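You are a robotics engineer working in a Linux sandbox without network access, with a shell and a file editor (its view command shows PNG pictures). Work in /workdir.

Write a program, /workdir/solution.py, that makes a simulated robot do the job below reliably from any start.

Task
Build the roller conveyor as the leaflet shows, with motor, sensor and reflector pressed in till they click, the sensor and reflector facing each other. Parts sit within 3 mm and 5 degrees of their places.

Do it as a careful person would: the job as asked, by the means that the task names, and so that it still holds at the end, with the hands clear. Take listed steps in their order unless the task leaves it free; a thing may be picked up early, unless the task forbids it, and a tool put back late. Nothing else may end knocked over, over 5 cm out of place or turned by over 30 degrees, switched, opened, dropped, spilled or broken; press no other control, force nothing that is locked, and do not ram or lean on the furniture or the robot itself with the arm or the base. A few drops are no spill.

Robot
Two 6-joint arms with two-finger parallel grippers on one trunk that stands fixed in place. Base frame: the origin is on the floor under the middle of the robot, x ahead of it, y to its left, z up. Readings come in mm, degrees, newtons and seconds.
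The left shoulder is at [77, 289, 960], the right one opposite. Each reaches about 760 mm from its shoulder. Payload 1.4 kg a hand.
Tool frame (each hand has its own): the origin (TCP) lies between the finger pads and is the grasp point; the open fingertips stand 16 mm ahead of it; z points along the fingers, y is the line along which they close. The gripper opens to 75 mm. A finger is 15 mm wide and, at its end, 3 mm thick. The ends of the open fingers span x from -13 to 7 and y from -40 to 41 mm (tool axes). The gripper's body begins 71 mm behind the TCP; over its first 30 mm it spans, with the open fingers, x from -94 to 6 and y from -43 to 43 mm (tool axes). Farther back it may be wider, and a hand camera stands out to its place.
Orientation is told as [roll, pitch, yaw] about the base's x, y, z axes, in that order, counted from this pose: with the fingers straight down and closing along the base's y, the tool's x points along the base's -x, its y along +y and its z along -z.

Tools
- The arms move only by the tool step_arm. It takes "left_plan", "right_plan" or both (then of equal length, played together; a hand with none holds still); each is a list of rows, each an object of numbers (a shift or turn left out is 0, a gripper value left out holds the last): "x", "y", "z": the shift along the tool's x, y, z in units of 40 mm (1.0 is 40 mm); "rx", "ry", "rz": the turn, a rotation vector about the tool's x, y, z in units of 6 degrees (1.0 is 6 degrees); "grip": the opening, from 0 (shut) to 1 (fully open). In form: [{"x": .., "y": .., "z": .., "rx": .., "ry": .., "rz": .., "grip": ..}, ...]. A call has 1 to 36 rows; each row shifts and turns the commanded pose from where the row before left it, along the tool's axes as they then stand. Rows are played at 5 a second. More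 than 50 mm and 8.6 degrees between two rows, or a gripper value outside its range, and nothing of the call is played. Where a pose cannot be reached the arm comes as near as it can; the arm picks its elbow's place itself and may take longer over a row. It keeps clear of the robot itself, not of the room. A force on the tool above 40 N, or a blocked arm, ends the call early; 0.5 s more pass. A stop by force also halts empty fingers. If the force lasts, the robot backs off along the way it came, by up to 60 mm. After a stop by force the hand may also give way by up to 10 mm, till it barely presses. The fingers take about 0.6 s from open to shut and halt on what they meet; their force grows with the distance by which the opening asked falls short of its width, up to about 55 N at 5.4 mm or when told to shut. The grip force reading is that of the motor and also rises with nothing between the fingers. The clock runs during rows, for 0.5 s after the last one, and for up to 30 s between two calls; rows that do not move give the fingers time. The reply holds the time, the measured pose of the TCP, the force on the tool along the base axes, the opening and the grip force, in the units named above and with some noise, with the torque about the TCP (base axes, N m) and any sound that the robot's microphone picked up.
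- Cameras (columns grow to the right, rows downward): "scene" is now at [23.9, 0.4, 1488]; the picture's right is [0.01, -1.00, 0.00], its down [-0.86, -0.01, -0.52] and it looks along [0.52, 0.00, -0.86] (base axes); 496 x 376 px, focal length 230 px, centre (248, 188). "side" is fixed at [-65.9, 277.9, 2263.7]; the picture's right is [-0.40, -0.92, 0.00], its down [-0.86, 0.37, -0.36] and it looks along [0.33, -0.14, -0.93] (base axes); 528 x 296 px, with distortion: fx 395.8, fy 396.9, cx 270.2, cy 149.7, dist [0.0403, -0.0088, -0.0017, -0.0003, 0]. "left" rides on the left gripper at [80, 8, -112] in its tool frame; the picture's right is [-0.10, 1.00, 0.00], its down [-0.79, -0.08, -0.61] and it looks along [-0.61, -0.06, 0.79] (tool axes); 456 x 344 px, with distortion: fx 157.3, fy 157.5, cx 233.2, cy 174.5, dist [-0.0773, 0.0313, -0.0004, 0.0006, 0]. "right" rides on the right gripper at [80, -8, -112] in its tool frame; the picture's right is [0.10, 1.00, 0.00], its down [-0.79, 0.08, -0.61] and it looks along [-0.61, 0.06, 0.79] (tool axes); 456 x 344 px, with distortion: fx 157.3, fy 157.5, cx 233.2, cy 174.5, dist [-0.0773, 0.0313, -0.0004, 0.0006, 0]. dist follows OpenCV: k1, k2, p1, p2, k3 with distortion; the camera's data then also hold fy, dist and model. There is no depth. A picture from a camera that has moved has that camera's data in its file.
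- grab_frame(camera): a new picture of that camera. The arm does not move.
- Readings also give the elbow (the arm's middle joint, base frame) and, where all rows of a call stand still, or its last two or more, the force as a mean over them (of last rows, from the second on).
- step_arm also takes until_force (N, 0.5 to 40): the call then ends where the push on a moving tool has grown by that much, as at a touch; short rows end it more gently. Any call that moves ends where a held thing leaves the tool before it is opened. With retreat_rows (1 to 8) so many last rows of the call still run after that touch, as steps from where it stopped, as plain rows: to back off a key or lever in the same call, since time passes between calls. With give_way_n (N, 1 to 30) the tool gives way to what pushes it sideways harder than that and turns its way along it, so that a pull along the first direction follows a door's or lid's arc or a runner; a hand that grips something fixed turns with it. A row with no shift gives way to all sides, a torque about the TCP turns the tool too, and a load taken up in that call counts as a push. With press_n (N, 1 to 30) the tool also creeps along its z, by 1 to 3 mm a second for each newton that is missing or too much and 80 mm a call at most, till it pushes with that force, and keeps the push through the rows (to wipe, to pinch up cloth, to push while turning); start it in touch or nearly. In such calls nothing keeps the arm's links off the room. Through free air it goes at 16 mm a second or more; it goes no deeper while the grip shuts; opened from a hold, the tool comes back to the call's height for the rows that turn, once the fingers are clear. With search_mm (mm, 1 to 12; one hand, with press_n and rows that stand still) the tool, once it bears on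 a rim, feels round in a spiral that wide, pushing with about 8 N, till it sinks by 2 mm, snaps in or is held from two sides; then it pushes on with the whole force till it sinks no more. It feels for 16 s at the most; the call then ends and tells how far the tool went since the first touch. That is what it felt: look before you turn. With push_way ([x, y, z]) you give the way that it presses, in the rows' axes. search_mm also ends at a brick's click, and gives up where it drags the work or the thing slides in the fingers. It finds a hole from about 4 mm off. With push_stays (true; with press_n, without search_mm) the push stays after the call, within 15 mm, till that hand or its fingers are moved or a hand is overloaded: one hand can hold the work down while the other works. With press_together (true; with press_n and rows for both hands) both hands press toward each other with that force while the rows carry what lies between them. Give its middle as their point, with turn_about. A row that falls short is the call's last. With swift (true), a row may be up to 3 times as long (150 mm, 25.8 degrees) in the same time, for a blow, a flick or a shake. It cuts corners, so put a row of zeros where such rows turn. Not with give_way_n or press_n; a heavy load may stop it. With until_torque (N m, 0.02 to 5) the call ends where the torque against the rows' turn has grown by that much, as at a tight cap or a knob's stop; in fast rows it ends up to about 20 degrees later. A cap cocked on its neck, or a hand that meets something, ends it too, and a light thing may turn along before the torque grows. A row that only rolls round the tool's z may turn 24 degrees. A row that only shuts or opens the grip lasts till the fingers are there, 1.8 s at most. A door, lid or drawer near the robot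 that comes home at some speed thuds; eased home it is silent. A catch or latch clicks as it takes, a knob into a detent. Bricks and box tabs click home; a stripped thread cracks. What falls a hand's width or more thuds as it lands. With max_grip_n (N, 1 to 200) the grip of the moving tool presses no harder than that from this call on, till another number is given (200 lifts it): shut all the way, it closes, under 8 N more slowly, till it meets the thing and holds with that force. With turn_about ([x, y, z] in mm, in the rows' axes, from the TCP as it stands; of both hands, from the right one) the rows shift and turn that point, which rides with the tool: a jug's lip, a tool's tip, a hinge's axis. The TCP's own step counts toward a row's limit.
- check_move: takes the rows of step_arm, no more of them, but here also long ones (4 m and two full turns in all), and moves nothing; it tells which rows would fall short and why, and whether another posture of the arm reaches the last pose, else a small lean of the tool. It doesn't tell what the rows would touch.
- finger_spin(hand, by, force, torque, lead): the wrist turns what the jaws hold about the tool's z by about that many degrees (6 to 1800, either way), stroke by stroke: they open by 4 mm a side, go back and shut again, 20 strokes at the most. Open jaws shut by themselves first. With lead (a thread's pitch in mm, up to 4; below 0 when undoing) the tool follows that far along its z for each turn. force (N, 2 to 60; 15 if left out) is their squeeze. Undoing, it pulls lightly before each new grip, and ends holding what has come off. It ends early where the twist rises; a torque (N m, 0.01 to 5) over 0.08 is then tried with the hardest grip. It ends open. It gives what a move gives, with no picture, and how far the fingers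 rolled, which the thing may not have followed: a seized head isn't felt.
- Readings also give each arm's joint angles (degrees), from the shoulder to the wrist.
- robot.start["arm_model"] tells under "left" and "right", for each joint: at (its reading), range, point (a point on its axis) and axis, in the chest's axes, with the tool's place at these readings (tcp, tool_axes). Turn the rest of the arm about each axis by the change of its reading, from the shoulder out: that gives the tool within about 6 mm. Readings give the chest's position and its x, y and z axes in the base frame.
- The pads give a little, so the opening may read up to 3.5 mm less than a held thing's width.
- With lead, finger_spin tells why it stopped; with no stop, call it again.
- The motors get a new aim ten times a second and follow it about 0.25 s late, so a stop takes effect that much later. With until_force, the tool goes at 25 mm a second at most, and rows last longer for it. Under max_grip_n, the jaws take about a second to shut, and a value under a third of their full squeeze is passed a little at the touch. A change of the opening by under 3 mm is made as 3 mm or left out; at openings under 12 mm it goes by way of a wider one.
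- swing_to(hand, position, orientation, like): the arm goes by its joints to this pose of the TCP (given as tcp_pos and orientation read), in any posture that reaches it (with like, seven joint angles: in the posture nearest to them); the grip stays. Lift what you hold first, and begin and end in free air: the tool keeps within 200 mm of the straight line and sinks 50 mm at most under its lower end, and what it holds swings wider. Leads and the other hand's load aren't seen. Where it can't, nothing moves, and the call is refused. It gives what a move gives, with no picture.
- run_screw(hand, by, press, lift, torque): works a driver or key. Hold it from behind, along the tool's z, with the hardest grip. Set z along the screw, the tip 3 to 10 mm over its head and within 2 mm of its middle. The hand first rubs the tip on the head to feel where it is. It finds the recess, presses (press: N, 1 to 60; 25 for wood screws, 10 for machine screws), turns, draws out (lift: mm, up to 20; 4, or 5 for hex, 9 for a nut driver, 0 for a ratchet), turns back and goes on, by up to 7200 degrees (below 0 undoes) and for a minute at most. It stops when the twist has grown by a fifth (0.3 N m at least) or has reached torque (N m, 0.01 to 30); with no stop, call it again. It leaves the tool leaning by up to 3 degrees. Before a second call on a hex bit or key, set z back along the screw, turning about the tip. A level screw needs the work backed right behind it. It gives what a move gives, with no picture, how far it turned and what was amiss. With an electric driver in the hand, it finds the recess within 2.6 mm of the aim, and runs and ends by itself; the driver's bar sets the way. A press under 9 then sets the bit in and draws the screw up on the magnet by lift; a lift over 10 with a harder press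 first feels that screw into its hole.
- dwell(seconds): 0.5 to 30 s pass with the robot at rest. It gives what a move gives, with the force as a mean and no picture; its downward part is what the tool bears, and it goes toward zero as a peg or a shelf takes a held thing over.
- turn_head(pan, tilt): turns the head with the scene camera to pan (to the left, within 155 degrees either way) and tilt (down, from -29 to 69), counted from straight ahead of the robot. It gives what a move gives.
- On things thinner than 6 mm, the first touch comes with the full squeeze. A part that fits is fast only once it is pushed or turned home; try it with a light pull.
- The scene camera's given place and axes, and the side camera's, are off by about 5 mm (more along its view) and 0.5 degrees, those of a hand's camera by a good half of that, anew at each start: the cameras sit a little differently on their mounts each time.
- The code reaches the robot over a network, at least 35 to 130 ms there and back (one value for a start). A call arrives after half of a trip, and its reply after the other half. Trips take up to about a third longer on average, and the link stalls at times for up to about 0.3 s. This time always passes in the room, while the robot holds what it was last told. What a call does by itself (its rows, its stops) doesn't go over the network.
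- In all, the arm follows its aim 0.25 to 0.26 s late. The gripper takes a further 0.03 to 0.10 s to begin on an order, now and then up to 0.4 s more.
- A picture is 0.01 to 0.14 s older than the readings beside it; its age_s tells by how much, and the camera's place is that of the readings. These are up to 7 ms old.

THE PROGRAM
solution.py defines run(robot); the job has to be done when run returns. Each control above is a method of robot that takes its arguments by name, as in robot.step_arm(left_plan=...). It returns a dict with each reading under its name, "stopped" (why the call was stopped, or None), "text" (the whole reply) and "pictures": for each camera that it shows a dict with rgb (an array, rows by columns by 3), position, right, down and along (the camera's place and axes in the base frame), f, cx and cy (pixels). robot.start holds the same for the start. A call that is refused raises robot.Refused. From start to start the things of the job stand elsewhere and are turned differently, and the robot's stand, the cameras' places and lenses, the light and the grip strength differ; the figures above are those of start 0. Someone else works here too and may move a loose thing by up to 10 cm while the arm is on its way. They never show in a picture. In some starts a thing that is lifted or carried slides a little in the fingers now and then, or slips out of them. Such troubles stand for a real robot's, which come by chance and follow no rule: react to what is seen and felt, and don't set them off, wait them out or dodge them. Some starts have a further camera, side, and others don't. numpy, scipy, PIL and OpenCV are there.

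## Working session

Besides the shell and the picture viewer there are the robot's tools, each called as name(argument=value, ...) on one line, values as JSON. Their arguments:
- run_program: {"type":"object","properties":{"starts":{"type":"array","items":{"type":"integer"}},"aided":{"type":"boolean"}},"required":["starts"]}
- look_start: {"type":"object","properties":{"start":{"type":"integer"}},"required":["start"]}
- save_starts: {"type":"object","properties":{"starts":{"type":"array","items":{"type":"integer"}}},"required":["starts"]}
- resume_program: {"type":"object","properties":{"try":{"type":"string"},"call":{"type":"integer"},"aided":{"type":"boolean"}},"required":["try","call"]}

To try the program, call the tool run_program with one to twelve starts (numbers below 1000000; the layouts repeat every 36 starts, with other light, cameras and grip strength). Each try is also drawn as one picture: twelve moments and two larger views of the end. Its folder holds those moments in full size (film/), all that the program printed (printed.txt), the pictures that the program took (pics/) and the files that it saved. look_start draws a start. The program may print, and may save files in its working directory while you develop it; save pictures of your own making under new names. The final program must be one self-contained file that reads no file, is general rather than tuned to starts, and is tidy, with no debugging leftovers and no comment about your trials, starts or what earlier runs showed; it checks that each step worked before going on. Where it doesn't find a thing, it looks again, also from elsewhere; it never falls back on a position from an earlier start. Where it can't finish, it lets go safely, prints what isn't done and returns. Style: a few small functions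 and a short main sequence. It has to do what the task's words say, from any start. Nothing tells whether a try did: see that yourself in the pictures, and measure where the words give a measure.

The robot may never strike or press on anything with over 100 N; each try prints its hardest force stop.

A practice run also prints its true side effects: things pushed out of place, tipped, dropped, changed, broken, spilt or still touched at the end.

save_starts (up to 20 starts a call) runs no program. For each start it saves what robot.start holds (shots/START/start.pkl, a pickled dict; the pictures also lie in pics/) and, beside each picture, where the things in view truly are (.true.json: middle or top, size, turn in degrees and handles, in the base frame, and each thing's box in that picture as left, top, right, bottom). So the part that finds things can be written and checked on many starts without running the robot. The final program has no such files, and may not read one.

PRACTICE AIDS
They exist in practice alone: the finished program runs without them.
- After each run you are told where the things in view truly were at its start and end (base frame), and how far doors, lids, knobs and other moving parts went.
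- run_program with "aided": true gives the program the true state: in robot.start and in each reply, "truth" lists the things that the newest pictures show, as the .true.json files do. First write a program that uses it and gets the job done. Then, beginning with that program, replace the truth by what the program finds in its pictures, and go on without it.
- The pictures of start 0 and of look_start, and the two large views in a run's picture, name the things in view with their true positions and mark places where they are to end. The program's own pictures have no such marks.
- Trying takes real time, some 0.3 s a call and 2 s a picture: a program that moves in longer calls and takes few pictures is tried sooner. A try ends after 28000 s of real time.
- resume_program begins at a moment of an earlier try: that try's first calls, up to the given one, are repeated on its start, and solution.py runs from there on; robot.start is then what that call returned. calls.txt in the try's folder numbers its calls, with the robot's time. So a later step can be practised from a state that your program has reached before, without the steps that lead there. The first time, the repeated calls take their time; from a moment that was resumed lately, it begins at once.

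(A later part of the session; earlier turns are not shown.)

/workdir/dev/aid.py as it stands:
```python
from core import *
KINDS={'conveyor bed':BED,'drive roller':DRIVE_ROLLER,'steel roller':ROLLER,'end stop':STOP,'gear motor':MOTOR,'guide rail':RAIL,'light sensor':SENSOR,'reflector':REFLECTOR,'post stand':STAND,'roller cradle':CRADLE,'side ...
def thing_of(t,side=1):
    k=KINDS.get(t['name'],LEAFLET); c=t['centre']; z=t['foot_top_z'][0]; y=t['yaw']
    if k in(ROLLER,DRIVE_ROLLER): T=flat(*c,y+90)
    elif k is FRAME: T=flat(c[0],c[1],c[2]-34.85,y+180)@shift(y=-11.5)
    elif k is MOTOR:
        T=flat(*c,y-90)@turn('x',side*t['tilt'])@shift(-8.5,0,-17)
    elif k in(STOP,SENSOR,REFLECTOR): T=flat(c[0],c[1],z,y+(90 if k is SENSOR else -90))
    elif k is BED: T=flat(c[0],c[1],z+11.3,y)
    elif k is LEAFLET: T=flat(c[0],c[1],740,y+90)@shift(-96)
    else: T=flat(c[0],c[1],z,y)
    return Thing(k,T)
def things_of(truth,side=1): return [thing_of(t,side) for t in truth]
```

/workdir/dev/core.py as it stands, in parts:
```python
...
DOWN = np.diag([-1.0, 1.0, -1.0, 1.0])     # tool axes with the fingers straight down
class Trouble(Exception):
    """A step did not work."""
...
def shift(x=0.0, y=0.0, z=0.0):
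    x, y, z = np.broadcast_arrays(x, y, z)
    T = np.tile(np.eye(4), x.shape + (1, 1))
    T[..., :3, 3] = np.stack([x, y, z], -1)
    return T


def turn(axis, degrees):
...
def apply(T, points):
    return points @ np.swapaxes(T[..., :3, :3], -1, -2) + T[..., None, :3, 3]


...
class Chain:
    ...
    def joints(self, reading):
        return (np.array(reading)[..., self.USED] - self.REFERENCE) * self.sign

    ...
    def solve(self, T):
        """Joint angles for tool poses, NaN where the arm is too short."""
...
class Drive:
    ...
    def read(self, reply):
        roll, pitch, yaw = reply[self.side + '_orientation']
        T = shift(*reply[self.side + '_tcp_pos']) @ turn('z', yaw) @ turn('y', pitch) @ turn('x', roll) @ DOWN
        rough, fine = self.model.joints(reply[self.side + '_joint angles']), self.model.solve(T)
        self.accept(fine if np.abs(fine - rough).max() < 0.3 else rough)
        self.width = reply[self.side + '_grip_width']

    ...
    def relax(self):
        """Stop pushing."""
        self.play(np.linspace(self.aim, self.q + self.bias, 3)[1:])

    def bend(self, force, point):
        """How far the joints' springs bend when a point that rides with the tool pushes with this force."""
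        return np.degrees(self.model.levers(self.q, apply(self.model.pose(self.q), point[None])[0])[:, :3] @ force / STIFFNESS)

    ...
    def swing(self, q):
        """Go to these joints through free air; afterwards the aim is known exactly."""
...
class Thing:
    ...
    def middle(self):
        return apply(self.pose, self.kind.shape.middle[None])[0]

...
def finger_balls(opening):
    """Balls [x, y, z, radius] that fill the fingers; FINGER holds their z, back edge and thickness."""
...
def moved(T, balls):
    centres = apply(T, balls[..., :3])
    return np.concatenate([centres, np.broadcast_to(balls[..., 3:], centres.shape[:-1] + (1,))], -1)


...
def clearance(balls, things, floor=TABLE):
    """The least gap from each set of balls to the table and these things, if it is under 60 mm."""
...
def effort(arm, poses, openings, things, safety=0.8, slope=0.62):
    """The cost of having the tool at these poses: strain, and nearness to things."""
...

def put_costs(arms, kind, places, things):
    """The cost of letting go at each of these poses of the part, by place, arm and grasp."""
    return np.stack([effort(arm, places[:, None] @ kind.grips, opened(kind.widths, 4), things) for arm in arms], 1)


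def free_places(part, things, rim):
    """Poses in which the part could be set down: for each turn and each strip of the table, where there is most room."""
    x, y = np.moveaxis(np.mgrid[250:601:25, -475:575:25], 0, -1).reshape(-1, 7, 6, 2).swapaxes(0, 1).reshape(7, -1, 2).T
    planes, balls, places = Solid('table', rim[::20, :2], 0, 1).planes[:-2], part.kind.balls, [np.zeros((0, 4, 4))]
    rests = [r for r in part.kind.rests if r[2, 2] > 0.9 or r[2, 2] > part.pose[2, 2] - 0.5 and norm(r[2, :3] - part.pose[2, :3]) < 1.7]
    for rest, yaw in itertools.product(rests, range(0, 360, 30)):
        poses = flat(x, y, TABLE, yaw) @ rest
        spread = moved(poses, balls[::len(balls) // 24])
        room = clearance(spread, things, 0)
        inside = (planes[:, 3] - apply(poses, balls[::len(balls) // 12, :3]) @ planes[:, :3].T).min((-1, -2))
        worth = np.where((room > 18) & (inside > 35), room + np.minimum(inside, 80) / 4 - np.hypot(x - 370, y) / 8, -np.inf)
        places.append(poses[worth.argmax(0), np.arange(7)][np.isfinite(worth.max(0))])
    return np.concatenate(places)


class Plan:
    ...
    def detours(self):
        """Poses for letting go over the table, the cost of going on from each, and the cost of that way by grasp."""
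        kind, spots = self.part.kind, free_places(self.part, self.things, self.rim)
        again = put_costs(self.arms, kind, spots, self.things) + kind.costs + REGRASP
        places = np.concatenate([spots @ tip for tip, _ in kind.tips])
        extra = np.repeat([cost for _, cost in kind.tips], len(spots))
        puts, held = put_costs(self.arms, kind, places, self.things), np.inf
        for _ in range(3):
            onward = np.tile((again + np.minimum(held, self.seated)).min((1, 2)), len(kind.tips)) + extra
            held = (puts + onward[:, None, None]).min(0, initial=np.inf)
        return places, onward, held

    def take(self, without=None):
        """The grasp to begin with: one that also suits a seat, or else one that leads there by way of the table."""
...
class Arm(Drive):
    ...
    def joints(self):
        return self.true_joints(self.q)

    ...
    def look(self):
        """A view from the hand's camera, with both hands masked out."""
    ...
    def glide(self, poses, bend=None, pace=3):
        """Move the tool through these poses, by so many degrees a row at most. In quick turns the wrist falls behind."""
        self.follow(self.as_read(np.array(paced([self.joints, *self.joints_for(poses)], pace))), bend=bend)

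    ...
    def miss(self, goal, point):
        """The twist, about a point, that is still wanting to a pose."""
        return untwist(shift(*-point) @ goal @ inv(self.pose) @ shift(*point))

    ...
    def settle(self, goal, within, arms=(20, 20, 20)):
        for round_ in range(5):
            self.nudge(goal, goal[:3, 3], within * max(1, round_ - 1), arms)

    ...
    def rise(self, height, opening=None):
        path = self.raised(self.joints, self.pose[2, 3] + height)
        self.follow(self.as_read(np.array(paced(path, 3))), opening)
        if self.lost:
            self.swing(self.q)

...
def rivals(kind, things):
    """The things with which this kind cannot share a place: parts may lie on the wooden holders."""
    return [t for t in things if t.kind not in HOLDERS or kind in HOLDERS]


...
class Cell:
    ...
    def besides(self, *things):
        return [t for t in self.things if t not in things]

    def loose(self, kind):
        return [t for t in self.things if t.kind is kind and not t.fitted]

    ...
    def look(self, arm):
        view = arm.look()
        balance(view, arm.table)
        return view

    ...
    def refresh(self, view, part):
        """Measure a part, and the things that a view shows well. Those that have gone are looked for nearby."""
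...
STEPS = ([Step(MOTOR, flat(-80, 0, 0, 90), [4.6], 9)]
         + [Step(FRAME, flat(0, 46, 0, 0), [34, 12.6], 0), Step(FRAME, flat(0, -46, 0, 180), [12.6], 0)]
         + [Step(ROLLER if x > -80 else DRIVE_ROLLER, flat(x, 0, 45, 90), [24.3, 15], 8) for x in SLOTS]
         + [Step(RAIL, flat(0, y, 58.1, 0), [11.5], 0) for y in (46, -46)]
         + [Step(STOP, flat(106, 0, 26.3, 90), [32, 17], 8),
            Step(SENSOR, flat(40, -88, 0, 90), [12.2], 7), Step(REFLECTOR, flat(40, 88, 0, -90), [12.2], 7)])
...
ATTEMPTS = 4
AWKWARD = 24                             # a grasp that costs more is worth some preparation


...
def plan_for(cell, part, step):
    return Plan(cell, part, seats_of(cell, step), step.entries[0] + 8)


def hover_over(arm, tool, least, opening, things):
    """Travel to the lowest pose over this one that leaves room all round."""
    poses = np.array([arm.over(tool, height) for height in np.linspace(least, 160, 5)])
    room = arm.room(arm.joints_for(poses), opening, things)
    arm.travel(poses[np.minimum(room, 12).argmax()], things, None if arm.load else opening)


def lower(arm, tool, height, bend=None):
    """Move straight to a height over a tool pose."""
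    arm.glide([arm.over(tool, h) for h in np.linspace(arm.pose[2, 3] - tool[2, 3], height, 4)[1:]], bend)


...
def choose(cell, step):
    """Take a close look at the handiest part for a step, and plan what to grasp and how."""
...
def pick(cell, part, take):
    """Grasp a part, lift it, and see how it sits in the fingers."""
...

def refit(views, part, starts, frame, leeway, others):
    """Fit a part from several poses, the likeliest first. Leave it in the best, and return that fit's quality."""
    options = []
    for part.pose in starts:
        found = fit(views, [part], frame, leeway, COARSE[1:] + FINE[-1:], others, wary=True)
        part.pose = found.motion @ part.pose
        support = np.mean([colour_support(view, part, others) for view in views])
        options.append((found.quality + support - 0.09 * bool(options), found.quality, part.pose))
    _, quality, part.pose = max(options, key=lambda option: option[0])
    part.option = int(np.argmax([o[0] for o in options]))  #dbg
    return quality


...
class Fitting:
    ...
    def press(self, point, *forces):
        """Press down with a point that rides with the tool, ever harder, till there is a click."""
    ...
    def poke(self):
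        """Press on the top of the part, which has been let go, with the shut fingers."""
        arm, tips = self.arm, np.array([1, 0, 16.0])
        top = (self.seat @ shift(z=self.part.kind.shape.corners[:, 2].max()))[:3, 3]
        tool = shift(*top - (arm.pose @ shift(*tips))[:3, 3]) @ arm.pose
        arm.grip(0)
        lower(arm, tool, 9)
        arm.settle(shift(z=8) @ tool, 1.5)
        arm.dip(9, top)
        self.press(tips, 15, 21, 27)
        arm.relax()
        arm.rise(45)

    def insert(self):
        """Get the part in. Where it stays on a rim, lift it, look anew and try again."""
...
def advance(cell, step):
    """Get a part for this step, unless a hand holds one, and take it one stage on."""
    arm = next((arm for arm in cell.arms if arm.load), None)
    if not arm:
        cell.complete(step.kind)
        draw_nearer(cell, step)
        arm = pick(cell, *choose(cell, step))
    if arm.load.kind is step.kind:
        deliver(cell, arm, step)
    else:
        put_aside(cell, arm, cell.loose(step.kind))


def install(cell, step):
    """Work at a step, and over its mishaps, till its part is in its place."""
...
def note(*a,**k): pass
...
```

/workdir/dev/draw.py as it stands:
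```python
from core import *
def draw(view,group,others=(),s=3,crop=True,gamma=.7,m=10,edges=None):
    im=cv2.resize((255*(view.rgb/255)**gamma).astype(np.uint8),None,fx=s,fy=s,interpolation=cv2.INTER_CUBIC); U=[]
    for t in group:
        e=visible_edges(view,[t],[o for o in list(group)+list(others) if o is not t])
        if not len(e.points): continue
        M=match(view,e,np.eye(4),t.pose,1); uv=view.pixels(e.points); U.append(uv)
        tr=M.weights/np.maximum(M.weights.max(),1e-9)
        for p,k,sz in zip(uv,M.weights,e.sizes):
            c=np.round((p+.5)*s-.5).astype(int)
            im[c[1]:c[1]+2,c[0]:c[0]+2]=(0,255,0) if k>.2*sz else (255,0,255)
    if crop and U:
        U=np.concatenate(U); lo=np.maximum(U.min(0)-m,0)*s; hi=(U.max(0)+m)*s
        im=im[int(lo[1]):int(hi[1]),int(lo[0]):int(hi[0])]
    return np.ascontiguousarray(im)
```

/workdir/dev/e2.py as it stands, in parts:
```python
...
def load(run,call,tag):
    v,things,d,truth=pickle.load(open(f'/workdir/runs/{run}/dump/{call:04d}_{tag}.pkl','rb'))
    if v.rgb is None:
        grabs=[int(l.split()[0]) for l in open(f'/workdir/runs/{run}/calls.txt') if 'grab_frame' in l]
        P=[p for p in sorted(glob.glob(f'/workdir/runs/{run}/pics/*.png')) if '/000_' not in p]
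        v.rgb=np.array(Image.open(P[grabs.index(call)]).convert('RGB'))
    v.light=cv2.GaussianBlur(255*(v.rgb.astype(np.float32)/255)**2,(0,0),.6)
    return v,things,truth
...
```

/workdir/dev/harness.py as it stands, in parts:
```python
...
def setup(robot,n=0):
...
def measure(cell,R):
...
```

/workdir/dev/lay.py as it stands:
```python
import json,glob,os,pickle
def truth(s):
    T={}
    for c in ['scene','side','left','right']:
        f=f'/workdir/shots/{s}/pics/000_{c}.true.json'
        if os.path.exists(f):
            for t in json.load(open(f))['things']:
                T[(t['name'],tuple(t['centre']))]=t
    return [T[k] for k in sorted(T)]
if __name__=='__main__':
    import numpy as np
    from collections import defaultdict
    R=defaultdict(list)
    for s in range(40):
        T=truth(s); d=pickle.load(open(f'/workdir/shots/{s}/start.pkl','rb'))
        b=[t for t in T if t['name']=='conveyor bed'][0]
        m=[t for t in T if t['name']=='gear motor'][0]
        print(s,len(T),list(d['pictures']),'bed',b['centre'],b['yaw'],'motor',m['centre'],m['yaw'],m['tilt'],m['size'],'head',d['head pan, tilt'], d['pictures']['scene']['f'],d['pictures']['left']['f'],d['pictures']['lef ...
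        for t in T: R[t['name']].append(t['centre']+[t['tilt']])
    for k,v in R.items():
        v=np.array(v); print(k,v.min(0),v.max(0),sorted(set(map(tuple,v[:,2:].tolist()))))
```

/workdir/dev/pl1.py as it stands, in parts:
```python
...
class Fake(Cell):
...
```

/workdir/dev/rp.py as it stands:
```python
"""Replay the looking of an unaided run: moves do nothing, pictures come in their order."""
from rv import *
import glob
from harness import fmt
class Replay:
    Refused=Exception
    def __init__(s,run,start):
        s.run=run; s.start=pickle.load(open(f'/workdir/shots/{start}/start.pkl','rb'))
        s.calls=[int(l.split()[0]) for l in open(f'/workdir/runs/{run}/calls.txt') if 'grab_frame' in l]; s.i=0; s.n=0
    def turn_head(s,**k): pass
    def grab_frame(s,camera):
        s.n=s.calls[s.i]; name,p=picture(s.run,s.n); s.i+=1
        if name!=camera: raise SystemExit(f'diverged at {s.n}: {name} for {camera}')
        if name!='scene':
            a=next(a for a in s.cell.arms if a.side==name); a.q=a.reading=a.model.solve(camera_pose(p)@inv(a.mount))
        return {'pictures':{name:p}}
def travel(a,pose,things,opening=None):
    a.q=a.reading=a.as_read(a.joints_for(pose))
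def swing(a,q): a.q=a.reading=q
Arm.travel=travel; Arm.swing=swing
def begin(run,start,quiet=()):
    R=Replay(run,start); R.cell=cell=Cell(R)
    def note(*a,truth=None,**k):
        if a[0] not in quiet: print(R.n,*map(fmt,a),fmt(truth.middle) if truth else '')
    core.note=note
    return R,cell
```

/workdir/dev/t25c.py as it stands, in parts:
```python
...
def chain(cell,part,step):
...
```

```bash
cd /workdir; sed -n 130,284p src/p3_shapes.py
```

```text
def motor_shape():
    return Shape([box('black', 20, 14, (0, 30)), box('steel', 11, 14.1, (8.6, 30.1)),
                  rod('orange', 0, 21, 13, 25, 37, axis=0, count=16)], step=3)


def post_shape(*head):
    return Shape([box('steel', 7, 7, (0, 10)), box('steel', 12, 12, (10, 14)), box('steel', 7, 7, (14, 74)), *head], step=3)


def leaflet_shape():
    face = np.array([(0, 0), (265, 135), (264, 137), (-1, 2)])
    return Shape([Solid('paper', face, -210, 210, axis=1)], step=12)


def grasps(width, points, pitches, spins=(0, 180), facing=np.eye(4)):
    """Tool poses on a part, with the pads' middle at these (x, z), each with its width and its cost."""
    return [(facing @ shift(x, 0, z) @ turn('z', spin) @ turn('y', pitch) @ DOWN @ shift(z=-PAD), width,
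             extra + (min(abs(pitch), 45) / 30) ** 2)
            for x, z, extra in points for spin in spins for pitch in pitches]


def sideways(width, height, points, sides=(-90, 90)):
    """Grasps on the top and the bottom of a part that has fallen on its side."""
    return [g for side in sides for g in grasps(width, points, PITCHES, facing=shift(z=height) @ turn('x', side))]


def give(leans, skews=(0,), lean_cost=1.0):
    """Leans and skews of the hand which a part follows as the fingers shut, cheapest first, with their cost."""
    return sorted([(lean, skew, lean_cost * (lean / 12) ** 2 + (skew / 12) ** 2 + bool(lean or skew))
                   for lean in leans for skew in skews], key=lambda option: option[2])


def tipped(degrees, half_width):
    """A part's pose on one of its long bottom edges, from which it falls flat, and the cost of that."""
    edge = shift(y=-np.sign(degrees) * half_width)
    return edge @ turn('x', degrees) @ inv(edge), (degrees / 15) ** 2


def lying(axis, *angles):
    """Poses of a post that has fallen over and lies on its collar."""
    return [shift(z=12) @ turn(axis, angle) @ shift(z=-12) for angle in angles]


class Kind:
    """What all things of one sort share. Parts lie along their x; posts face along it."""

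    def __init__(self, name, shape, bulk, grips=(), slack=give([0]), rests=(np.eye(4),), tips=(), half_turn=False):
        self.name, self.shape, self.slack, self.rests, self.half_turn = name, shape, slack, rests, half_turn
        self.tips = [(np.eye(4), 0), *tips]
        self.twins = [np.eye(4)] + [turn('z', 180)] * (not half_turn)      # turns after which it looks much the same
        self.falls = []                          # further poses in which it may lie after a fall
        self.marking = ()                        # the light and the dark colour that tell these apart
        self.bulk = np.array(bulk, float)        # rounded boxes: middle, half size, radius
        self.balls = np.c_[shape.points[::4], np.zeros(len(shape.points[::4]))]
        self.grips, self.widths, self.costs = [np.array(v) for v in zip(*grips)] or [None] * 3


MOUNT_POSE = shift(z=820)
PAD = 8.0                                        # the pads' middle lies this far ahead of the TCP
SLOTS = [-80, -40, 0, 40, 80]
PITCHES = [-50, -42, -34, -26, -18, -9, 0, 12, 24, 34]
ALL_ROUND = range(-180, 180, 9)
LEANS, SKEWS = [0, -10, 10, -20, 20, -30, 30], [0, -15, 15, -30, 30]
GIVE_FAR = give(LEANS + [-38, 38], SKEWS + [-45, 45])
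STEEP_PITCHES = [-66, -58] + PITCHES + [44]
SHAFT_GRASPS = [(tool @ shift(z=-4), width, cost) for tool, width, cost in
                grasps(14, [(0, 55, 1)], STEEP_PITCHES[:4] + [-130, -110, -90, -76, 76, 90, 110, 130], (0, 90, 180, 270))]
POST_BULK = [(0, 0, 37, 7, 7, 37, 0), (0, 0, 12, 12, 12, 2, 0)]

BED = Kind('bed', bed_shape(), [(0, 0, -15, 140, 105, 15, 0), (40, 88, 6, 10.5, 10.5, 6, 0),
                                (40, -88, 6, 10.5, 10.5, 6, 0), (-80, 0, 2, 17.6, 23.7, 2.6, 0)]
           + [(x, y, 6, 0, 0, 6, 2.5) for x in (-80, 80) for y in (-61, 61)],
           [g for y in (-88, 88) for g in grasps(21, [(0, 12, 0)], PITCHES[:4], (0, 90, 180, 270), shift(40, y))],
           rests=[shift(z=11.3)])
LEAFLET = Kind('leaflet', leaflet_shape(), [(100 + z / 4, 0, z + 13, 100 - z / 4, 212, 14, 0) for z in range(0, 260, 27)])
MOUNT = Kind('mount', Shape([box('black', 160, 430, (0, 70))], step=60), [(0, 0, 35, 165, 430, 38, 0)])
CRADLE = Kind('cradle', Shape([box('wood', 115, 35, (0, 9))], step=7), [(0, 0, 6, 115, 35, 6.5, 0)], half_turn=True)
STAND = Kind('stand', Shape([box('wood', 60, 25, (0, 8))]), [(0, 0, 4, 60, 25, 4, 0), (0, 0, 9, 44, 12, 9, 0)],
             half_turn=True)
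FRAME = Kind('side frame', frame_shape(),
             [(0, 0, 29.5, 120, 3, 29.5, 0), (0, 14.5, 2.5, 120, 11.5, 2.5, 0)]
             + [(x, 0, 63, 0, 0, 4.5, 2.5) for x in (-60, 60)],
             grasps(6, [(x, 40, (x / 40) ** 2) for x in (0, -20, 20, -55, 55, -95, 95)], PITCHES)
             + sideways(5, 2.5, [(-30, 17, 0), (30, 17, 0)], [-90])
             + sideways(58.3, 29, [(x, z, z / 2) for x in (-20, 20) for z in (2, 6)], [90])
             + grasps(64.5, [(-20, 10, 4), (20, 10, 4)], PITCHES, facing=shift(0, 16.4, 31) @ turn('x', 110.2)),
             give(LEANS, SKEWS))
RAIL = Kind('guide rail', Shape([box('yellow', 95, 7, (0, 16))] + [rod('hole', x, 0, 3, -0.1, 16.1) for x in (-60, 60)],
                                hole(-60, 0, 16.1, 3) + hole(60, 0, 16.1, 3)),
            [(0, 0, 8, 95, 7, 8, 0)],
            grasps(14, [(x, z, (x / 30) ** 2 + 2 * (z > 11)) for x in (0, -30, 30, -70, 70) for z in (11, 14)], PITCHES)
            + sideways(16, 8, [(-45, 3, 0), (45, 3, 0)]),
            give(LEANS, SKEWS), half_turn=True)
ROLLERS = ROLLER, DRIVE_ROLLER = tuple(
    Kind(name, roller_shape(colour), [(0, 0, 0, 34, 0, 0, 11), (0, 0, 0, 50, 0, 0, 2.5)],
         grasps(22, [(x, z, (x / 15) ** 2 + (z / 3) ** 2) for x in (0, -25, 25) for z in (0, 2.5, 4.5)], PITCHES),
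         give(LEANS + [-38, 38], SKEWS + [-45, 45], 0.5), [shift(z=11)], [tipped(a, 0) for a in (-20, 20)], True)
    for name, colour in (('steel roller', 'steel'), ('drive roller', 'green')))
STOP = Kind('end stop', Shape([box('red', 56, 1.8, (14, 59.8)), box('red', 41.4, 7, (0, 14)),
                               box('black', 30, 5.5, (42, 60))], step=4),
            [(0, 0, 37, 56, 2, 23, 0), (0, 0, 7, 41.5, 7, 7, 0), (0, 0, 51, 30, 5.5, 9, 0)],
            grasps(11, [(x, 50, (x / 15) ** 2) for x in (0, -18, 18)], PITCHES) + grasps(3.6, [(-47, 50, 9), (47, 50, 9)], PITCHES)
            + sideways(60, 30, [(-21, 3, 0), (21, 3, 0)]), give(LEANS, SKEWS), half_turn=True)
MOTOR = Kind('motor', motor_shape(), [(0, 0, 15, 20, 14, 15, 0), (31, 0, 21, 3, 8, 8, 4)],
             grasps(28, [(0, 20, 0)], STEEP_PITCHES)
             + grasps(57, [(0, 0, 1)], ALL_ROUND, facing=flat(8.5, 0, 19, 90))
             + [g for s in (-90, 90) for g in grasps(30, [(0, 3, 0), (0, 8.5, 4), (-13, 8.5, 12), (13, 8.5, 12)], STEEP_PITCHES,
                                                       facing=shift(z=15) @ turn('x', s))],
             give(LEANS[:5], SKEWS), [np.eye(4), shift(z=31.7) @ turn('y', -5.1) @ turn('x', 180)]
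             + [shift(z=14) @ turn('x', s) for s in (-90, 90)],
             [tipped(a, 14) for a in (-25, -12, 12, 25)])
SENSOR = Kind('sensor', post_shape(box('blue', 13, 10, (74, 104)), box('paper', (-9.3, 0.5), 2.9, (104, 104.2)),
                                   Solid('paper', [(0.5, -7.7), (11.4, 0), (0.5, 7.7)], 104, 104.2)),
              POST_BULK + [(1, 0, 89, 14, 10, 15, 0)],
              grasps(20, [(0, 88, 0)], STEEP_PITCHES) + SHAFT_GRASPS
              + grasps(27, [(0.5, 92, 1)], STEEP_PITCHES, (90, 270)), give([0, -6, 6]),
              [np.eye(4)] + lying('x', -91.3, 91.3) + lying('y', -89.3, 88.5))
REFLECTOR = Kind('reflector', post_shape(box('black', 5, 14, (74, 104)), box('red', (5, 7), 13, (75, 103))),
                 POST_BULK + [(1, 0, 89, 6, 14, 15, 0)],
                 grasps(28, [(0, 88, 0.5)], STEEP_PITCHES) + SHAFT_GRASPS
                 + grasps(12, [(1, 88, 0)], STEEP_PITCHES, (90, 270)), give([0, -6, 6]),
                 [np.eye(4)] + lying('x', -88.3, 88.3) + lying('y', -94.4, 93.2))
FRAME.falls = [shift(z=3) @ turn('x', 90), shift(z=26.1) @ turn('x', -110.2)]
STOP.falls = [shift(z=7) @ turn('x', angle) for angle in (-91.7, 91.7)]
RAIL.falls = [shift(z=7) @ turn('x', angle) for angle in (-90, 90)]
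POSTS = SENSOR, REFLECTOR
LEAFLET.twins, MOTOR.twins = [np.eye(4)], [shift(z=15) @ turn('x', a) @ shift(z=-15) for a in (0, 90, 180, 270)]
MOTOR.marking, SENSOR.marking, REFLECTOR.marking = ('steel', 'black'), ('paper', 'blue'), ('red', 'black')
RAIL.marking = 'yellow', 'hole'


class Thing:
    def __init__(self, kind, pose):
        self.kind, self.pose = kind, pose
        self.fitted = False
        self.belief = float(kind in (BED, LEAFLET, MOUNT))      # that it is there: a clear view from near by makes it 1
        self.score = 0.0         # its best match in a view from near by
        self.votes = 0.0         # for each of its twins, from close views
        self.failed = []         # grasps that did not work on it
        self.tries = 0           # how often it has been lowered onto its seat

    @property
    def sure(self):
        return self.belief > 0

    @property
    def middle(self):
        return apply(self.pose, self.kind.shape.middle[None])[0]

    def spots(self, count=12):
        """Some points spread over the thing."""
        points = self.kind.shape.points
        return apply(self.pose, points[np.linspace(0, len(points) - 1, count).astype(int)])
```

```bash
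cd /workdir/dev; cat rp5.py; cat pl1.py | head -30; grep -n "" ../runs/037_start164*/calls.txt | sed -n '186,197p' | cut -c1-100; ls ../runs/038_start164 | head -20
```

```text
from rp import *
import harness
np.set_printoptions(linewidth=200,suppress=True,precision=1)
cell,i=pickle.load(open('/tmp/rp164.pkl','rb')); run='037_start164'
cell.things=[t for t in cell.things if t.kind is not MOTOR]
v=view_of(cell,run,435); cell.rim=table_rim(v,cell.rim); part,s=find([v],MOTOR,np.array([180,160])+AROUND,cell.rim,cell.things); orient(v,part,cell.things)
cell.things.append(part); print(part.pose.round(2))
for a in cell.arms: a.robot=None; a.__dict__.pop('accept',0)
pickle.dump((cell,part),open('/tmp/m164.pkl','wb'))
plan=plan_for(cell,part,STEPS[0]); t=plan.take(); print(t.cost,t.arm.side,t.grasp,t.opening); print(t.tool.round(2))
for a in cell.arms:
    t=best_take([a],part,(0,),cell.besides(part),GIVE_FAR); 
    if t.tool is None: print(a.side,'none'); continue
    q=a.chain.solve(t.tool); print(a.side,t.cost,t.grasp,MOTOR.widths[t.grasp],q,off_mount(a,q[None],np.array([t.opening])),t.tool[:3,2]*10)
    for h in(30,65,100,160):
        q=a.chain.solve(a.over(t.tool,h)); print('  ',h,a.over(t.tool,h)[:3,3],off_mount(a,q[None],np.array([t.opening])))
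import sys,pickle,time
from aid import *
from lay import truth
class Fake(Cell):
    def __init__(s,n):
        d=pickle.load(open(f'../shots/{n}/start.pkl','rb')); s.arms=[Arm(type('R',(),{'start':d})(),h) for h in('left','right')]
        th=things_of(truth(n),1-2*(n%2)); s.things=th; bed=s.bed
        v=View(d['pictures']['scene']); balance(v,table_colour([v])); s.rim=table_rim(v)
        if not any(t.kind is LEAFLET for t in th): th.append(Thing(LEAFLET,shift(max(bed.pose[0,3]+180,600),bed.pose[1,3],740)))
        x=min(s.rim[:,0].min(),262); s.rim=np.repeat(np.array([(x,-450,0),(900,-450,0),(900,650,0),(x,650,0)],float),20,0)
        th.append(Thing(MOUNT,shift(0,0,820)))
if __name__=='__main__':
  for s in map(int,sys.argv[1:]):
    cell=Fake(s); out=[]; t0=time.time(); bed=cell.bed
    for step in STEPS:
        kind=step.kind; txt=''
        C=[t for t in cell.things if t.kind is kind and not t.fitted]
        if not C: out.append('-'); continue
        seated=plan_for(cell,C[0],step).seated
        part=min(C,key=lambda p:best_take(cell.arms,p,np.minimum(seated,REGRASP+3),cell.besides(p)).cost) if len(C)>1 else C[0]
        for i in range(4):
            plan=plan_for(cell,part,step); k=plan.take()
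            if k.tool is None: txt+='INF'; break
            dg=gap(k.tool,part.pose@kind.grips[k.grasp])[1]
            ai=cell.arms.index(k.arm); txt+='LR'[ai]+(f'{k.cost:.0f}')+(f'^{dg:.0f}' if dg>1 else '')+(f'e{-k.arm.chain.solve(k.tool)[2]:.0f}' if k.arm.chain.solve(k.tool)[2]<-52 else '')
            c=plan.seated[ai,k.grasp]
            if c<REGRASP: break
            P,on,_=plan.detours; c2=on+effort(k.arm,P@kind.grips[k.grasp],opened(kind.widths[k.grasp],4),plan.things)
            if c<c2.min(): break
            part.pose=rested(kind,P[c2.argmin()],[])
186:186 529.4 s step_arm
187:187 537.7 s step_arm
188:188 538.5 s step_arm
189:189 539.3 s swing_to
190:190 546.5 s step_arm
191:191 547.3 s swing_to
192:192 547.4 s grab_frame
193:193 554.7 s step_arm
194:194 555.5 s swing_to
195:195 556.7 s turn_head
196:196 556.8 s grab_frame
197:197 564.5 s step_arm
calls.txt
dump
film
film.png
notes.txt
ov
pics
printed.txt
solution.py
step0.pkl
trace.txt
```

```bash
cd /workdir/dev; cat > dg1.py <<'EOF'
from pl1 import *
import core,harness
core.note=lambda *a,**k:None
np.set_printoptions(linewidth=200,suppress=True,precision=1)
def drags(cell,part):
    things=cell.besides(part)
    top=np.r_[part.middle[:2],apply(part.pose,part.kind.shape.corners)[:,2].max()]
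    inward=np.array([430,0.6*top[1],top[2]])-top
    yaw,pitch,roll=(v.ravel() for v in np.meshgrid(range(-180,180,15),range(-70,71,10),range(-60,61,15)))
    tools=turn('z',yaw)@turn('y',pitch)@turn('x',roll)@DOWN
    tips=moved(tools,finger_balls(0)[:4]); tips=tips[np.arange(len(tools)),tips[...,2].argmin(1)]
    tools=shift(*(top-tips[:,:3]+[0,0,1.5]).T)@tools
    best=(np.inf,)
    for arm in cell.arms:
        c0=effort(arm,shift(z=3)@tools,0,things+[part],0,1)+(1+tools[:,2,2])*3
        ok=np.argsort(c0)[:100]
        for a in (0,-35,35,-70,70):
            way=turn('z',a)[:3,:3]@inward*45/norm(inward)
            room=clearance(moved(shift(*way)@part.pose,part.kind.balls),rivals(part.kind,things),0)
            c=c0[ok]+effort(arm,shift(*way)@tools[ok],0,things,0,1)+abs(a)/10+max(12-room,0)*3
            if c.min()<best[0]: i=ok[c.argmin()]; best=(c.min().round(1),arm.side,a,yaw[i],pitch[i],roll[i],arm.chain.solve(tools[i]),way)
    return best
cell,part=pickle.load(open('/tmp/m164.pkl','rb')); t0=time.time(); print(part.middle,drags(cell,part),time.time()-t0)
for name in('MOTOR','ROLLER'):
    kind=vars(core)[name]; step=next(s for s in STEPS if s.kind is kind)
    for s,pose in pickle.load(open(f'/tmp/bad_{name}.pkl','rb'))[:12]:
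        cell=Fake(s); part=min(cell.loose(kind) if 0 else [t for t in cell.things if t.kind is kind],key=lambda t:norm(t.middle-pose[:3,3])); part.pose=pose
        b=drags(cell,part); after=''
        if len(b)>1:
            part.pose=shift(*b[-1])@pose; after=plan_for(cell,part,step).take().cost
        print(name,s,pose[:3,3],*b[:7],after,flush=True)
EOF
timeout 560 python dg1.py 2>&1 | cut -c1-170
```

```text
[180.8 159.8 755.1] (np.float64(2.7), 'left', 0, np.int64(-60), np.int64(-20), np.int64(-45), array([-18.1,  28.1,  45.9, -49. , -43.6, -59.9]), array([ 43.6, -11.2,   0.
MOTOR 14 [ 816.8 -378.3  754. ] 17.6 right -70 -90 -30 60 [ -6.6  83.8 -50.8 -97.1  -8.6 -60.5] inf
MOTOR 14 [ 825.3 -329.8  754. ] 19.6 right 0 -75 -40 60 [ -3.7  88.  -58.  -97.5  -1.5 -46.5] 64.43404652658847
MOTOR 14 [ 814.6 -391.9  754. ] 19.7 right -70 -90 -40 60 [  -6.3   82.7  -47.2 -102.4  -13.   -51.4] inf
MOTOR 26 [ 154.6 -118.   754. ] 5.2 right 0 60 -10 60 [ 27.9  46.5  25.9 -34.2  51.2  56.7] 20.13185169328897
MOTOR 26 [ 156.7 -102.   754. ] 6.8 left 0 -60 -20 -45 [-55.6  42.1  17.1 -74.9 -46.3  -6. ] 13.080292733154621
ROLLER 1 [ 173.7 -269.5  751. ] 2.9 right 0 -75 -10 -30 [  9.5  21.5  51.2 -43.1 -11.4 -90.2] 4.297769668915365
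ROLLER 5 [ 171.9 -264.6  751. ] 3.4 right 0 60 -10 45 [ -1.6  33.4  43.1 -37.5  26.4  75.2] 5.190673799713305
ROLLER 6 [165.  80. 751.] 9.1 left 0 -60 -20 -60 [-31.8  44.4  30.1 -45.6 -57.5 -56. ] 4.916188123696462
ROLLER 17 [ 755.3 -230.8  751. ] 1.5 right 0 -60 -30 45 [  2.5  76.2 -44.4 -84.1   0.7 -50.2] 23.290003106907434
ROLLER 28 [ 784.7 -264.2  751. ] 144.5 right -70 -60 -30 60 [ -3.7  85.9 -53.9 -95.2  15.8 -48.5] inf
ROLLER 30 [ 167.5 -293.5  751. ] 7.4 right 0 -60 -20 -45 [ 17.5  34.3  42.8 -33.2 -22.9 -95.2] 6.259930042664876
ROLLER 30 [170.7 127.  751. ] 3.6 right 0 60 -10 45 [ 58.8  53.5  -4.7 -57.6  45.2   1.6] 4.435229722653822
ROLLER 35 [ 764.4 -343.4  751. ] 5.8 right 0 -75 -30 45 [ -5.4  77.8 -47.7 -82.2  -4.9 -54.6] 25.74908623082118
```

```bash
cd /workdir/runs; for f in 03[0-8]_start*/notes.txt; do awk -v f=${f%/notes.txt} '/ take /{c=$(NF-3); if(c=="inf"||c+0>28){pend=$1" "$4" "c}else pend=""} /TROUBLE/{if(pend){print f,pend,"FAIL",$4,$5,$6,$7,$8,$9; pend=""}} / load /{if(pend){print f,pend,"ok"; pend=""}}' $f; done | cut -c1-100 | awk '{k=$1" "$3" "$5; n[k]++; if(n[k]<=2)print}' | head -50; cd ../dev; python rp5.py 2>&1 | grep -E "^(left|right|[0-9])" | cut -c1-120
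```

```text
030_start25 89 motor 36.36 ok
030_start25 642 sensor inf FAIL no way to grasp the sensor
030_start25 651 sensor inf FAIL no way to grasp the sensor
030_start30 114 motor 33.44 ok
030_start30 881 steel 76.90 FAIL the left arm was held up
030_start30 897 steel inf FAIL no way to grasp the steel
032_start37 278 side 30.04 ok
032_start38 319 side 30.02 FAIL the side frame is not where
032_start38 336 side 30.03 ok
032_start41 339 side 33.19 FAIL the side frame is not in
032_start41 382 side 39.75 FAIL the left arm was held up
032_start46 218 side 30.02 FAIL the left arm was held up
032_start46 250 side 33.09 FAIL the side frame is not in
032_start46 414 side 30.39 ok
032_start46 442 side 31.06 ok
032_start53 703 motor 58.94 FAIL the motor is not in the
032_start53 733 motor 75.24 FAIL the motor is not in the
032_start53 818 motor 77.35 ok
032_start53 839 motor 60.47 ok
032_start55 248 side 30.07 ok
032_start55 322 side 30.13 FAIL the side frame is not where
032_start55 332 side 31.63 FAIL the side frame is not where
033_start102 114 motor inf FAIL no way to grasp the motor
033_start102 125 motor 47.67 FAIL the right arm was held up
033_start77 963 end 30.50 ok
034_start102 114 motor 74.10 FAIL the right arm was held up
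034_start102 128 motor 53.06 FAIL the left arm was held up
035_start112 839 steel inf FAIL no way to grasp the steel
035_start112 849 steel inf FAIL no way to grasp the steel
035_start114 746 guide inf FAIL no way to grasp the guide
035_start114 758 guide inf FAIL no way to grasp the guide
035_start123 273 drive 31.36 ok
035_start125 363 side 34.08 ok
035_start129 117 motor inf FAIL no way to grasp the motor
035_start129 128 motor inf FAIL no way to grasp the motor
035_start138 106 motor 32.80 FAIL the left arm was held up
035_start138 127 motor 33.32 FAIL the right arm was held up
036_start138 102 motor 29.58 ok
036_start151 728 end inf FAIL no way to grasp the end
036_start151 743 end inf FAIL no way to grasp the end
036_start152 463 steel 85.58 FAIL the right arm was held up
036_start152 622 steel 114.53 FAIL the steel roller is not where
148.6931436058216 left 11 52.0
left 142.57787077084149 11 28 [-15.   34.3  49.8 -58.1 -26.   61.4] [-5.8] [-4.8 -3.2 -8.2]
right none
```

```bash
cd /workdir/dev; ./E <<'EOF'
sub(4,'''def put_costs(arms''','''def best_drag(arms, part, things):
    """The cheapest way to draw a part towards the middle of the table with the fingertips on its top: cost, arm, tool and way."""
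    top = np.r_[part.middle[:2], apply(part.pose, part.kind.shape.corners)[:, 2].max()]
    inward = np.r_[430, 0.6 * top[1], top[2]] - top
    yaw, pitch, roll = (v.ravel() for v in np.meshgrid(range(-180, 180, 15), range(-70, 71, 10), range(-60, 61, 15)))
    tools = turn('z', yaw) @ turn('y', pitch) @ turn('x', roll) @ DOWN
    tips = apply(tools, finger_balls(0)[:6, :3])
    tools, options = shift(*(top + [0, 0, 1.5] - tips[np.arange(len(tips)), tips[..., 2].argmin(1)]).T) @ tools, []
    for arm in arms:
        start = effort(arm, shift(z=3) @ tools, 0, things + [part], 0, 1) + 4 * (1 + tools[:, 2, 2])
        easy = np.argsort(start)[:100]
        for swerve in (0, -35, 35, -70, 70):
            way = turn('z', swerve)[:3, :3] @ inward * 42 / norm(inward)
            room = clearance(moved(shift(*np.outer((0.5, 1), way).T) @ part.pose, part.kind.balls), things, 0).min()
            cost = start[easy] + effort(arm, shift(*way) @ tools[easy], 0, things, 0, 1) + abs(swerve) / 10 + 3 * max(12 - room, 0)
            options.append((cost.min(), arm, tools[easy[cost.argmin()]], way))
    return min(options, key=lambda option: option[0])


def put_costs(arms''')
sub(4,'''        extra = np.repeat([cost for _, cost in kind.tips], len(spots))
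''','''        extra = np.repeat([cost for _, cost in kind.tips], len(spots)) + np.maximum(310 - places[:, 0, 3], 0) / 15      # by the mount
''')
sub(4,'''room + np.minimum(inside, 80) / 4 - np.hypot(x - 370, y) / 8, -np.inf)''','''room + np.minimum(inside, 80) / 4 - np.hypot(x - 380, y) / 8, -np.inf)''')
sub(3,'''        self.tries = 0           # how often it has been lowered onto its seat
''','''        self.tries = 0           # how often it has been lowered onto its seat
        self.drags = 0           # how often it has been dragged
''')
sub(9,'''AWKWARD = 24                             # a grasp that costs more is worth some preparation
''','''AWKWARD, HOPELESS = 24, 42               # a grasp that costs more is worth some preparation, or will hardly work
''')
sub(9,'''def refit(views''','''def drag(cell, part):
    """Draw a low part that lies on the bare table to where it is easier to grasp. Return whether there was a way."""
    low = apply(part.pose, part.kind.shape.corners)[:, 2].max() < TABLE + 38
    cost, arm, tool, way = best_drag(cell.arms, part, cell.besides(part))
    note('drag', part.kind.name, low, cost, arm.side, way, truth=part)  #dbg
    if not low or cost > 30 or part.drags > 2:
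        return False
    part.drags, before = part.drags + 1, part.middle
    hover_over(cell.use(arm), tool, 45, 0, cell.things)
    cell.refresh(cell.look(arm), part)
    if part not in cell.things or norm(part.middle - before) > 20:
        raise Trouble(f'the {part.kind.name} is not where it was')
    tool = shift(*(part.middle - before)[:2]) @ tool
    lower(arm, tool, 7)
    arm.settle(shift(z=6) @ tool, 2)
    arm.dip(8, part.middle)
    force = (2 + 2 * part.drags) * (0.6 * way / norm(way) - [0, 0, 1])
    arm.glide(shift(*np.outer((0.3, 0.65, 1), way).T) @ arm.pose, arm.bend(force, TIPS), 1)
    note('dragged', arm.miss(shift(*way) @ tool, part.middle))  #dbg
    arm.relax()
    arm.rise(70)
    part.pose = shift(*way) @ part.pose
    return True


def refit(views''')
sub(9,'''        arm, tips = self.arm, np.array([1, 0, 16.0])
        top = (self.seat @ shift(z=self.part.kind.shape.corners[:, 2].max()))[:3, 3]
        tool = shift(*top - (arm.pose @ shift(*tips))[:3, 3]) @ arm.pose''','''        arm, top = self.arm, (self.seat @ shift(z=self.part.kind.shape.corners[:, 2].max()))[:3, 3]
        tool = shift(*top - (arm.pose @ shift(*TIPS))[:3, 3]) @ arm.pose''')
sub(9,"self.press(tips, 15, 21, 27)","self.press(TIPS, 15, 21, 27)")
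sub(3,'''SLOTS = [-80''','''TIPS = np.array([1, 0, 16.0])                    # the end of the shut fingers
SLOTS = [-80''')
sub(9,'''        arm = pick(cell, *choose(cell, step))
''','''        part, take = choose(cell, step)
        if take.cost > max(HOPELESS - 5 * len(part.failed), AWKWARD) and drag(cell, part):
            return
        arm = pick(cell, part, take)
''')
EOF
cat > /workdir/solution.py <<'EOF'
import sys; sys.path.insert(0,'/workdir/dev')
def run(robot):
    from harness import job
    job(robot,upto=1,troubles=4)
EOF
cat ../runs/038_start164/notes.txt | cut -c1-110 | grep -vE "nudge|refresh|twins|find" | tail -12; ls ../runs/035_start129/*.pkl; grep -n STEP ../runs/035_start129/notes.txt
```

```text
148 394s dipped 4.60 [-3.8 -4.4 6.4 -5.8 5.9 0.0]
149 395s slid 1 [0.4 1.8 3.9 -5.3 6.1 0.1]
150 399s upright [2.1 1.6 2.1 -0.4 -0.0 0.3]
152 401s view 0.89 257.11 [1.2 1.5 -1.0 0.2 0.1 0.0]
152 401s bed [-0.2 0.9 1.6 -0.7 0.4 0.1] true [-80.3 8.6 17.8] err [-0.8 -0.3 0.8]
152 401s sunk 1.18 1.89
155 411s press 12 [-0.3 1.2 -0.3 -0.6 0.3 0.1]
156 412s EVENT step_arm [heard: snap]
156 412s press 18 [0.6 1.5 -2.1 -0.4 0.2 0.2]
160 417s view 0.84 333.34 [-0.4 0.6 1.2 -0.1 0.3 0.0]
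160 417s check True 0.72 0 [-0.9 0.3 -0.9 -0.2 1.8 -0.8] true [-80.2 7.7 16.8] err [0.0 0.4 -0.9]
164 427s END motor -0.2,-0.8,-0.3 y-180 t0 |  frame -319.2,-71.9,-11.1 y179 t0 |  frame -319.2,43.1,-11.1 y-1 
../runs/035_start129/step0.pkl
26:70 154s STEP 0 motor
```

```bash
cd /workdir/dev; cp /tmp/m164.pkl m164.pkl; cat > t_drag.py <<'EOF'
from harness import *
def test(robot,path,n):
    d=pickle.load(open(path,'rb')); cell=d[0]; R=setup(robot,n); cell.robot=R; cell.shaken=False
    for t in cell.things: t.drags=0; t.belief=1
    for a in cell.arms:
        a.robot=R; a.q=a.model.joints(robot.start[a.side+'_joint angles']); a.read(robot.start); a.aim=a.reading; a.load=None; a.swing(a.q)
    try: install(cell,STEPS[0]); print('done')
    except Trouble as t: print('not finished',t)
    measure(cell,R)
EOF
cat > /workdir/solution.py <<'EOF'
import sys; sys.path.insert(0,'/workdir/dev')
def run(robot):
    from t_drag import test
    test(robot,'/workdir/dev/m164.pkl',194)
EOF
```

```text
(no output)
```

resume_program(try="037_start164", call=194, aided=true)

```text
start 164: the program crashed; ended at 639 s after 25 calls; force stops 0; side effects: none; picture: runs/040_start164/film.png
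truly, at the start (base frame, mm): conveyor bed middle [394.0, 43.0, 752.0], turned -96.0 degrees; side frame middle [342.0, 381.0, 775.0], turned -94.0 degrees; guide rail middle [246.0, 332.0, 748.0], turned 97.0 degrees; side frame middle [413.0, 362.0, 775.0], turned -97.0 degrees; guide rail middle [568.0, 361.0, 748.0], turned 78.0 degrees; drive roller middle [204.0, -341.0, 751.0], turned 28.0 degrees; steel roller middle [280.0, -505.0, 751.0], turned -162.0 degrees; steel roller middle [363.0, -169.0, 759.0], turned -92.0 degrees; steel roller middle [361.0, -213.0, 759.0], turned -92.0 degrees; steel roller middle [227.0, -129.0, 751.0], turned 159.0 degrees; end stop middle [527.0, -412.0, 770.0], turned -61.0 degrees; gear motor middle [482.0, -312.0, 754.0], turned 170.0 degrees; light sensor middle [505.0, -166.0, 800.0], turned -101.0 degrees; reflector middle [492.0, -229.0, 800.0], turned -101.0 degrees; roller cradle middle [360.0, -255.0, 746.0], turned -92.0 degrees; post stand middle [498.0, -197.0, 749.0], turned -101.0 degrees
truly, at the end (base frame, mm): conveyor bed middle [394.0, 43.0, 752.0], turned -96.0 degrees; side frame middle [342.0, 381.0, 775.0], turned -94.0 degrees; guide rail middle [246.0, 332.0, 748.0], turned 97.0 degrees; side frame middle [413.0, 362.0, 775.0], turned -97.0 degrees; guide rail middle [568.0, 361.0, 748.0], turned 78.0 degrees; drive roller middle [204.0, -341.0, 751.0], turned 28.0 degrees; steel roller middle [280.0, -505.0, 751.0], turned -162.0 degrees; steel roller middle [363.0, -169.0, 759.0], turned -92.0 degrees; steel roller middle [361.0, -213.0, 759.0], turned -92.0 degrees; steel roller middle [227.0, -129.0, 751.0], turned 159.0 degrees; end stop middle [527.0, -412.0, 770.0], turned -61.0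 degrees; gear motor middle [195.0, 154.0, 754.0], turned -129.0 degrees; light sensor middle [505.0, -166.0, 800.0], turned -101.0 degrees; reflector middle [492.0, -229.0, 800.0], turned -101.0 degrees; roller cradle middle [360.0, -255.0, 746.0], turned -92.0 degrees; post stand middle [498.0, -197.0, 749.0], turned -101.0 degrees
Traceback (most recent call last):
  File "solution.py", line 4, in run
    test(robot,'/workdir/dev/m164.pkl',194)
    ~~~~^^^^^^^^^^^^^^^^^^^^^^^^^^^^^^^^^^^
  File "/workdir/dev/t_drag.py", line 7, in test
    try: install(cell,STEPS[0]); print('done')
         ~~~~~~~^^^^^^^^^^^^^^^
  File "/workdir/dev/core.py", line 2352, in install
    advance(cell, step)
    ~~~~~~~^^^^^^^^^^^^
  File "/workdir/dev/core.py", line 2334, in advance
    part, take = choose(cell, step)
                 ~~~~~~^^^^^^^^^^^^
  File "/workdir/dev/core.py", line 1778, in choose
    cell.look_at(take.arm, part.spots(), 170 + part.kind.shape.radius / 2, 0, part)
    ~~~~~~~~~~~~^^^^^^^^^^^^^^^^^^^^^^^^^^^^^^^^^^^^^^^^^^^^^^^^^^^^^^^^^^^^^^^^^^^
  File "/workdir/dev/core.py", line 1538, in look_at
    self.refresh(view, part)
    ~~~~~~~~~~~~^^^^^^^^^^^^
  File "/workdir/dev/core.py", line 1670, in refresh
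    self.lose(thing)
    ~~~~~~~~~^^^^^^^
  File "/workdir/dev/core.py", line 1512, in lose
    self.things, self.lost = self.besides(thing), self.lost + [thing] * (self.mishaps > 0 or thing.score > 0.6)
                                                              ~~~~~~~~^~~~~~~~~~~~~~~~~~~~~~~~~~~~~~~~~~~~~~~~~
TypeError: can't multiply sequence by non-int of type 'numpy.bool'
```

```bash
cd /workdir/dev; ./E <<'EOF'
sub(8,'''        self.things, self.lost = self.besides(thing), self.lost + [thing] * (self.mishaps > 0 or thing.score > 0.6)
''','''        self.things = self.besides(thing)
        if self.mishaps or thing.score > 0.6:
            self.lost.append(thing)
''')
EOF
cut -c1-150 ../runs/040_start164/notes.txt | grep -v "refresh [^m]"; tail -9 ../runs/040_start164/trace.txt | cut -c1-190; ls ../runs/040_start164/pics | tr '\n' ' '
```

```text
198 559s find sensor 0.80 0.81 [514.6 -167.0 799.9] off [9.6 -1.0 -0.2]
201 568s twins [0.98 1.05] [0.68 0.78] [1.65 1.83]
201 568s spot [513.2 -166.3 798.9] sensor 1
205 583s refresh motor 1.00 1.13 0.61 off [1.8 -3.0 -1.6]
205 583s twins [1.13 0.75 0.96 0.82] [0.89 0.73 -0.04 0.65] [4.01 2.83 1.84 2.92]
205 583s room [141.68] [motor]
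205 583s take motor 141.68 left 11 52.00
205 583s drag motor True 3.36 right [40.7 -10.4 0.0] off [1.8 -3.0 -1.6]
210 610s refresh motor 1.00 1.00 2.88 off [2.0 -1.3 -3.7]
210 610s twins [1.00 0.62 0.50 0.68] [0.87 0.69 0.15 0.53] [5.88 4.14 2.49 4.14]
213 618s dragged [-11.2 13.5 27.2 3.1 2.4 0.2]
219 639s refresh motor 1.00 -0.60 7.63 off [30.5 -5.7 2.6]
208 r 36 q 57.42 52.97 -41.83 -16.47 46.73 1.76 lag 0.35 1.73 -1.65 -0.35 1.16 -0.37 bias 0.00 0.00 0.00 0.00 0.00 0.00 F [-4.8, -5.9, -1.1] w 0.0
209 r 11 q 57.66 57.22 -27.55 -35.67 46.84 0.54 lag 0.34 1.57 0.59 -0.61 1.05 -0.44 bias 0.00 0.00 0.00 0.00 0.00 0.00 F [0.8, 0.3, 2.5] w 0.0
211 r 9 q 58.94 59.95 -22.42 -44.31 46.90 -1.33 lag 0.36 1.40 0.74 -0.68 0.95 -0.48 bias -0.05 0.18 0.00 0.00 0.21 0.00 F [1.1, 0.0, 1.5] w 0.0
212 r 5 q 58.94 61.17 -22.65 -44.15 46.82 -1.28 lag -0.08 1.35 0.25 -0.17 0.28 -0.05 bias -0.08 0.07 0.02 -0.02 0.21 0.01 F [-1.2, -2.3, 2.4] w 0.0
213 r 17 q 53.58 67.25 -31.81 -35.74 43.90 6.36 lag -0.59 1.84 -1.62 0.91 -0.59 0.65 bias -0.08 0.07 0.02 -0.02 0.21 0.01 F [-6.6, -7.2, 2.1] w 0.0
214 r 2 q 53.58 67.24 -31.88 -35.66 44.00 6.34 lag -0.08 0.08 0.09 -0.10 0.11 0.02 bias -0.08 0.07 0.02 -0.02 0.21 0.01 F [1.8, 1.7, 0.4] w 0.0
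215 r 9 q 53.37 61.17 -35.09 -25.24 44.02 6.67 lag -0.49 -1.91 -1.10 0.51 0.18 0.39 bias -0.08 0.07 0.02 -0.02 0.21 0.01 F [-1.2, -0.4, -2.2] w 0.0
216 r 36 q -60.31 14.62 -2.22 -9.59 -0.40 -2.12 lag -0.53 -1.18 1.00 0.29 -0.53 -0.49 bias -0.01 -0.02 -0.03 -0.01 0.04 -0.01 F [3.4, -4.4, 1.3] w 0.0
218 l 34 q -43.16 30.07 23.31 -37.86 -2.63 -0.26 lag -0.45 1.25 0.42 -0.62 -0.38 0.52 bias 0.00 0.00 0.00 0.00 0.00 0.00 F [0.7, 0.7, 1.3] w 75.0
237_scene.json 237_scene.png 240_right.json 240_right.png 244_left.json 244_left.png 250_right.json 250_right.png 260_left.json 260_left.png 
```

```bash
cd /workdir/dev; python - <<'EOF'
from PIL import Image
r='../runs/040_start164/pics/'
ims=[Image.open(r+n).rotate(180).resize((684,516)) for n in('244_left.png','250_right.png','260_left.png')]
W=Image.new('RGB',(684*2,516*2))
for i,im in enumerate(ims): W.paste(im,(684*(i%2),516*(i//2)))
W.save('../view/a.png')
EOF
ls ../runs/040_start164/film
```

```text
00_0s.png
01_39s.png
02_73s.png
03_94s.png
04_130s.png
05_168s.png
06_219s.png
07_279s.png
08_358s.png
09_438s.png
10_555s.png
11_639s.png
```

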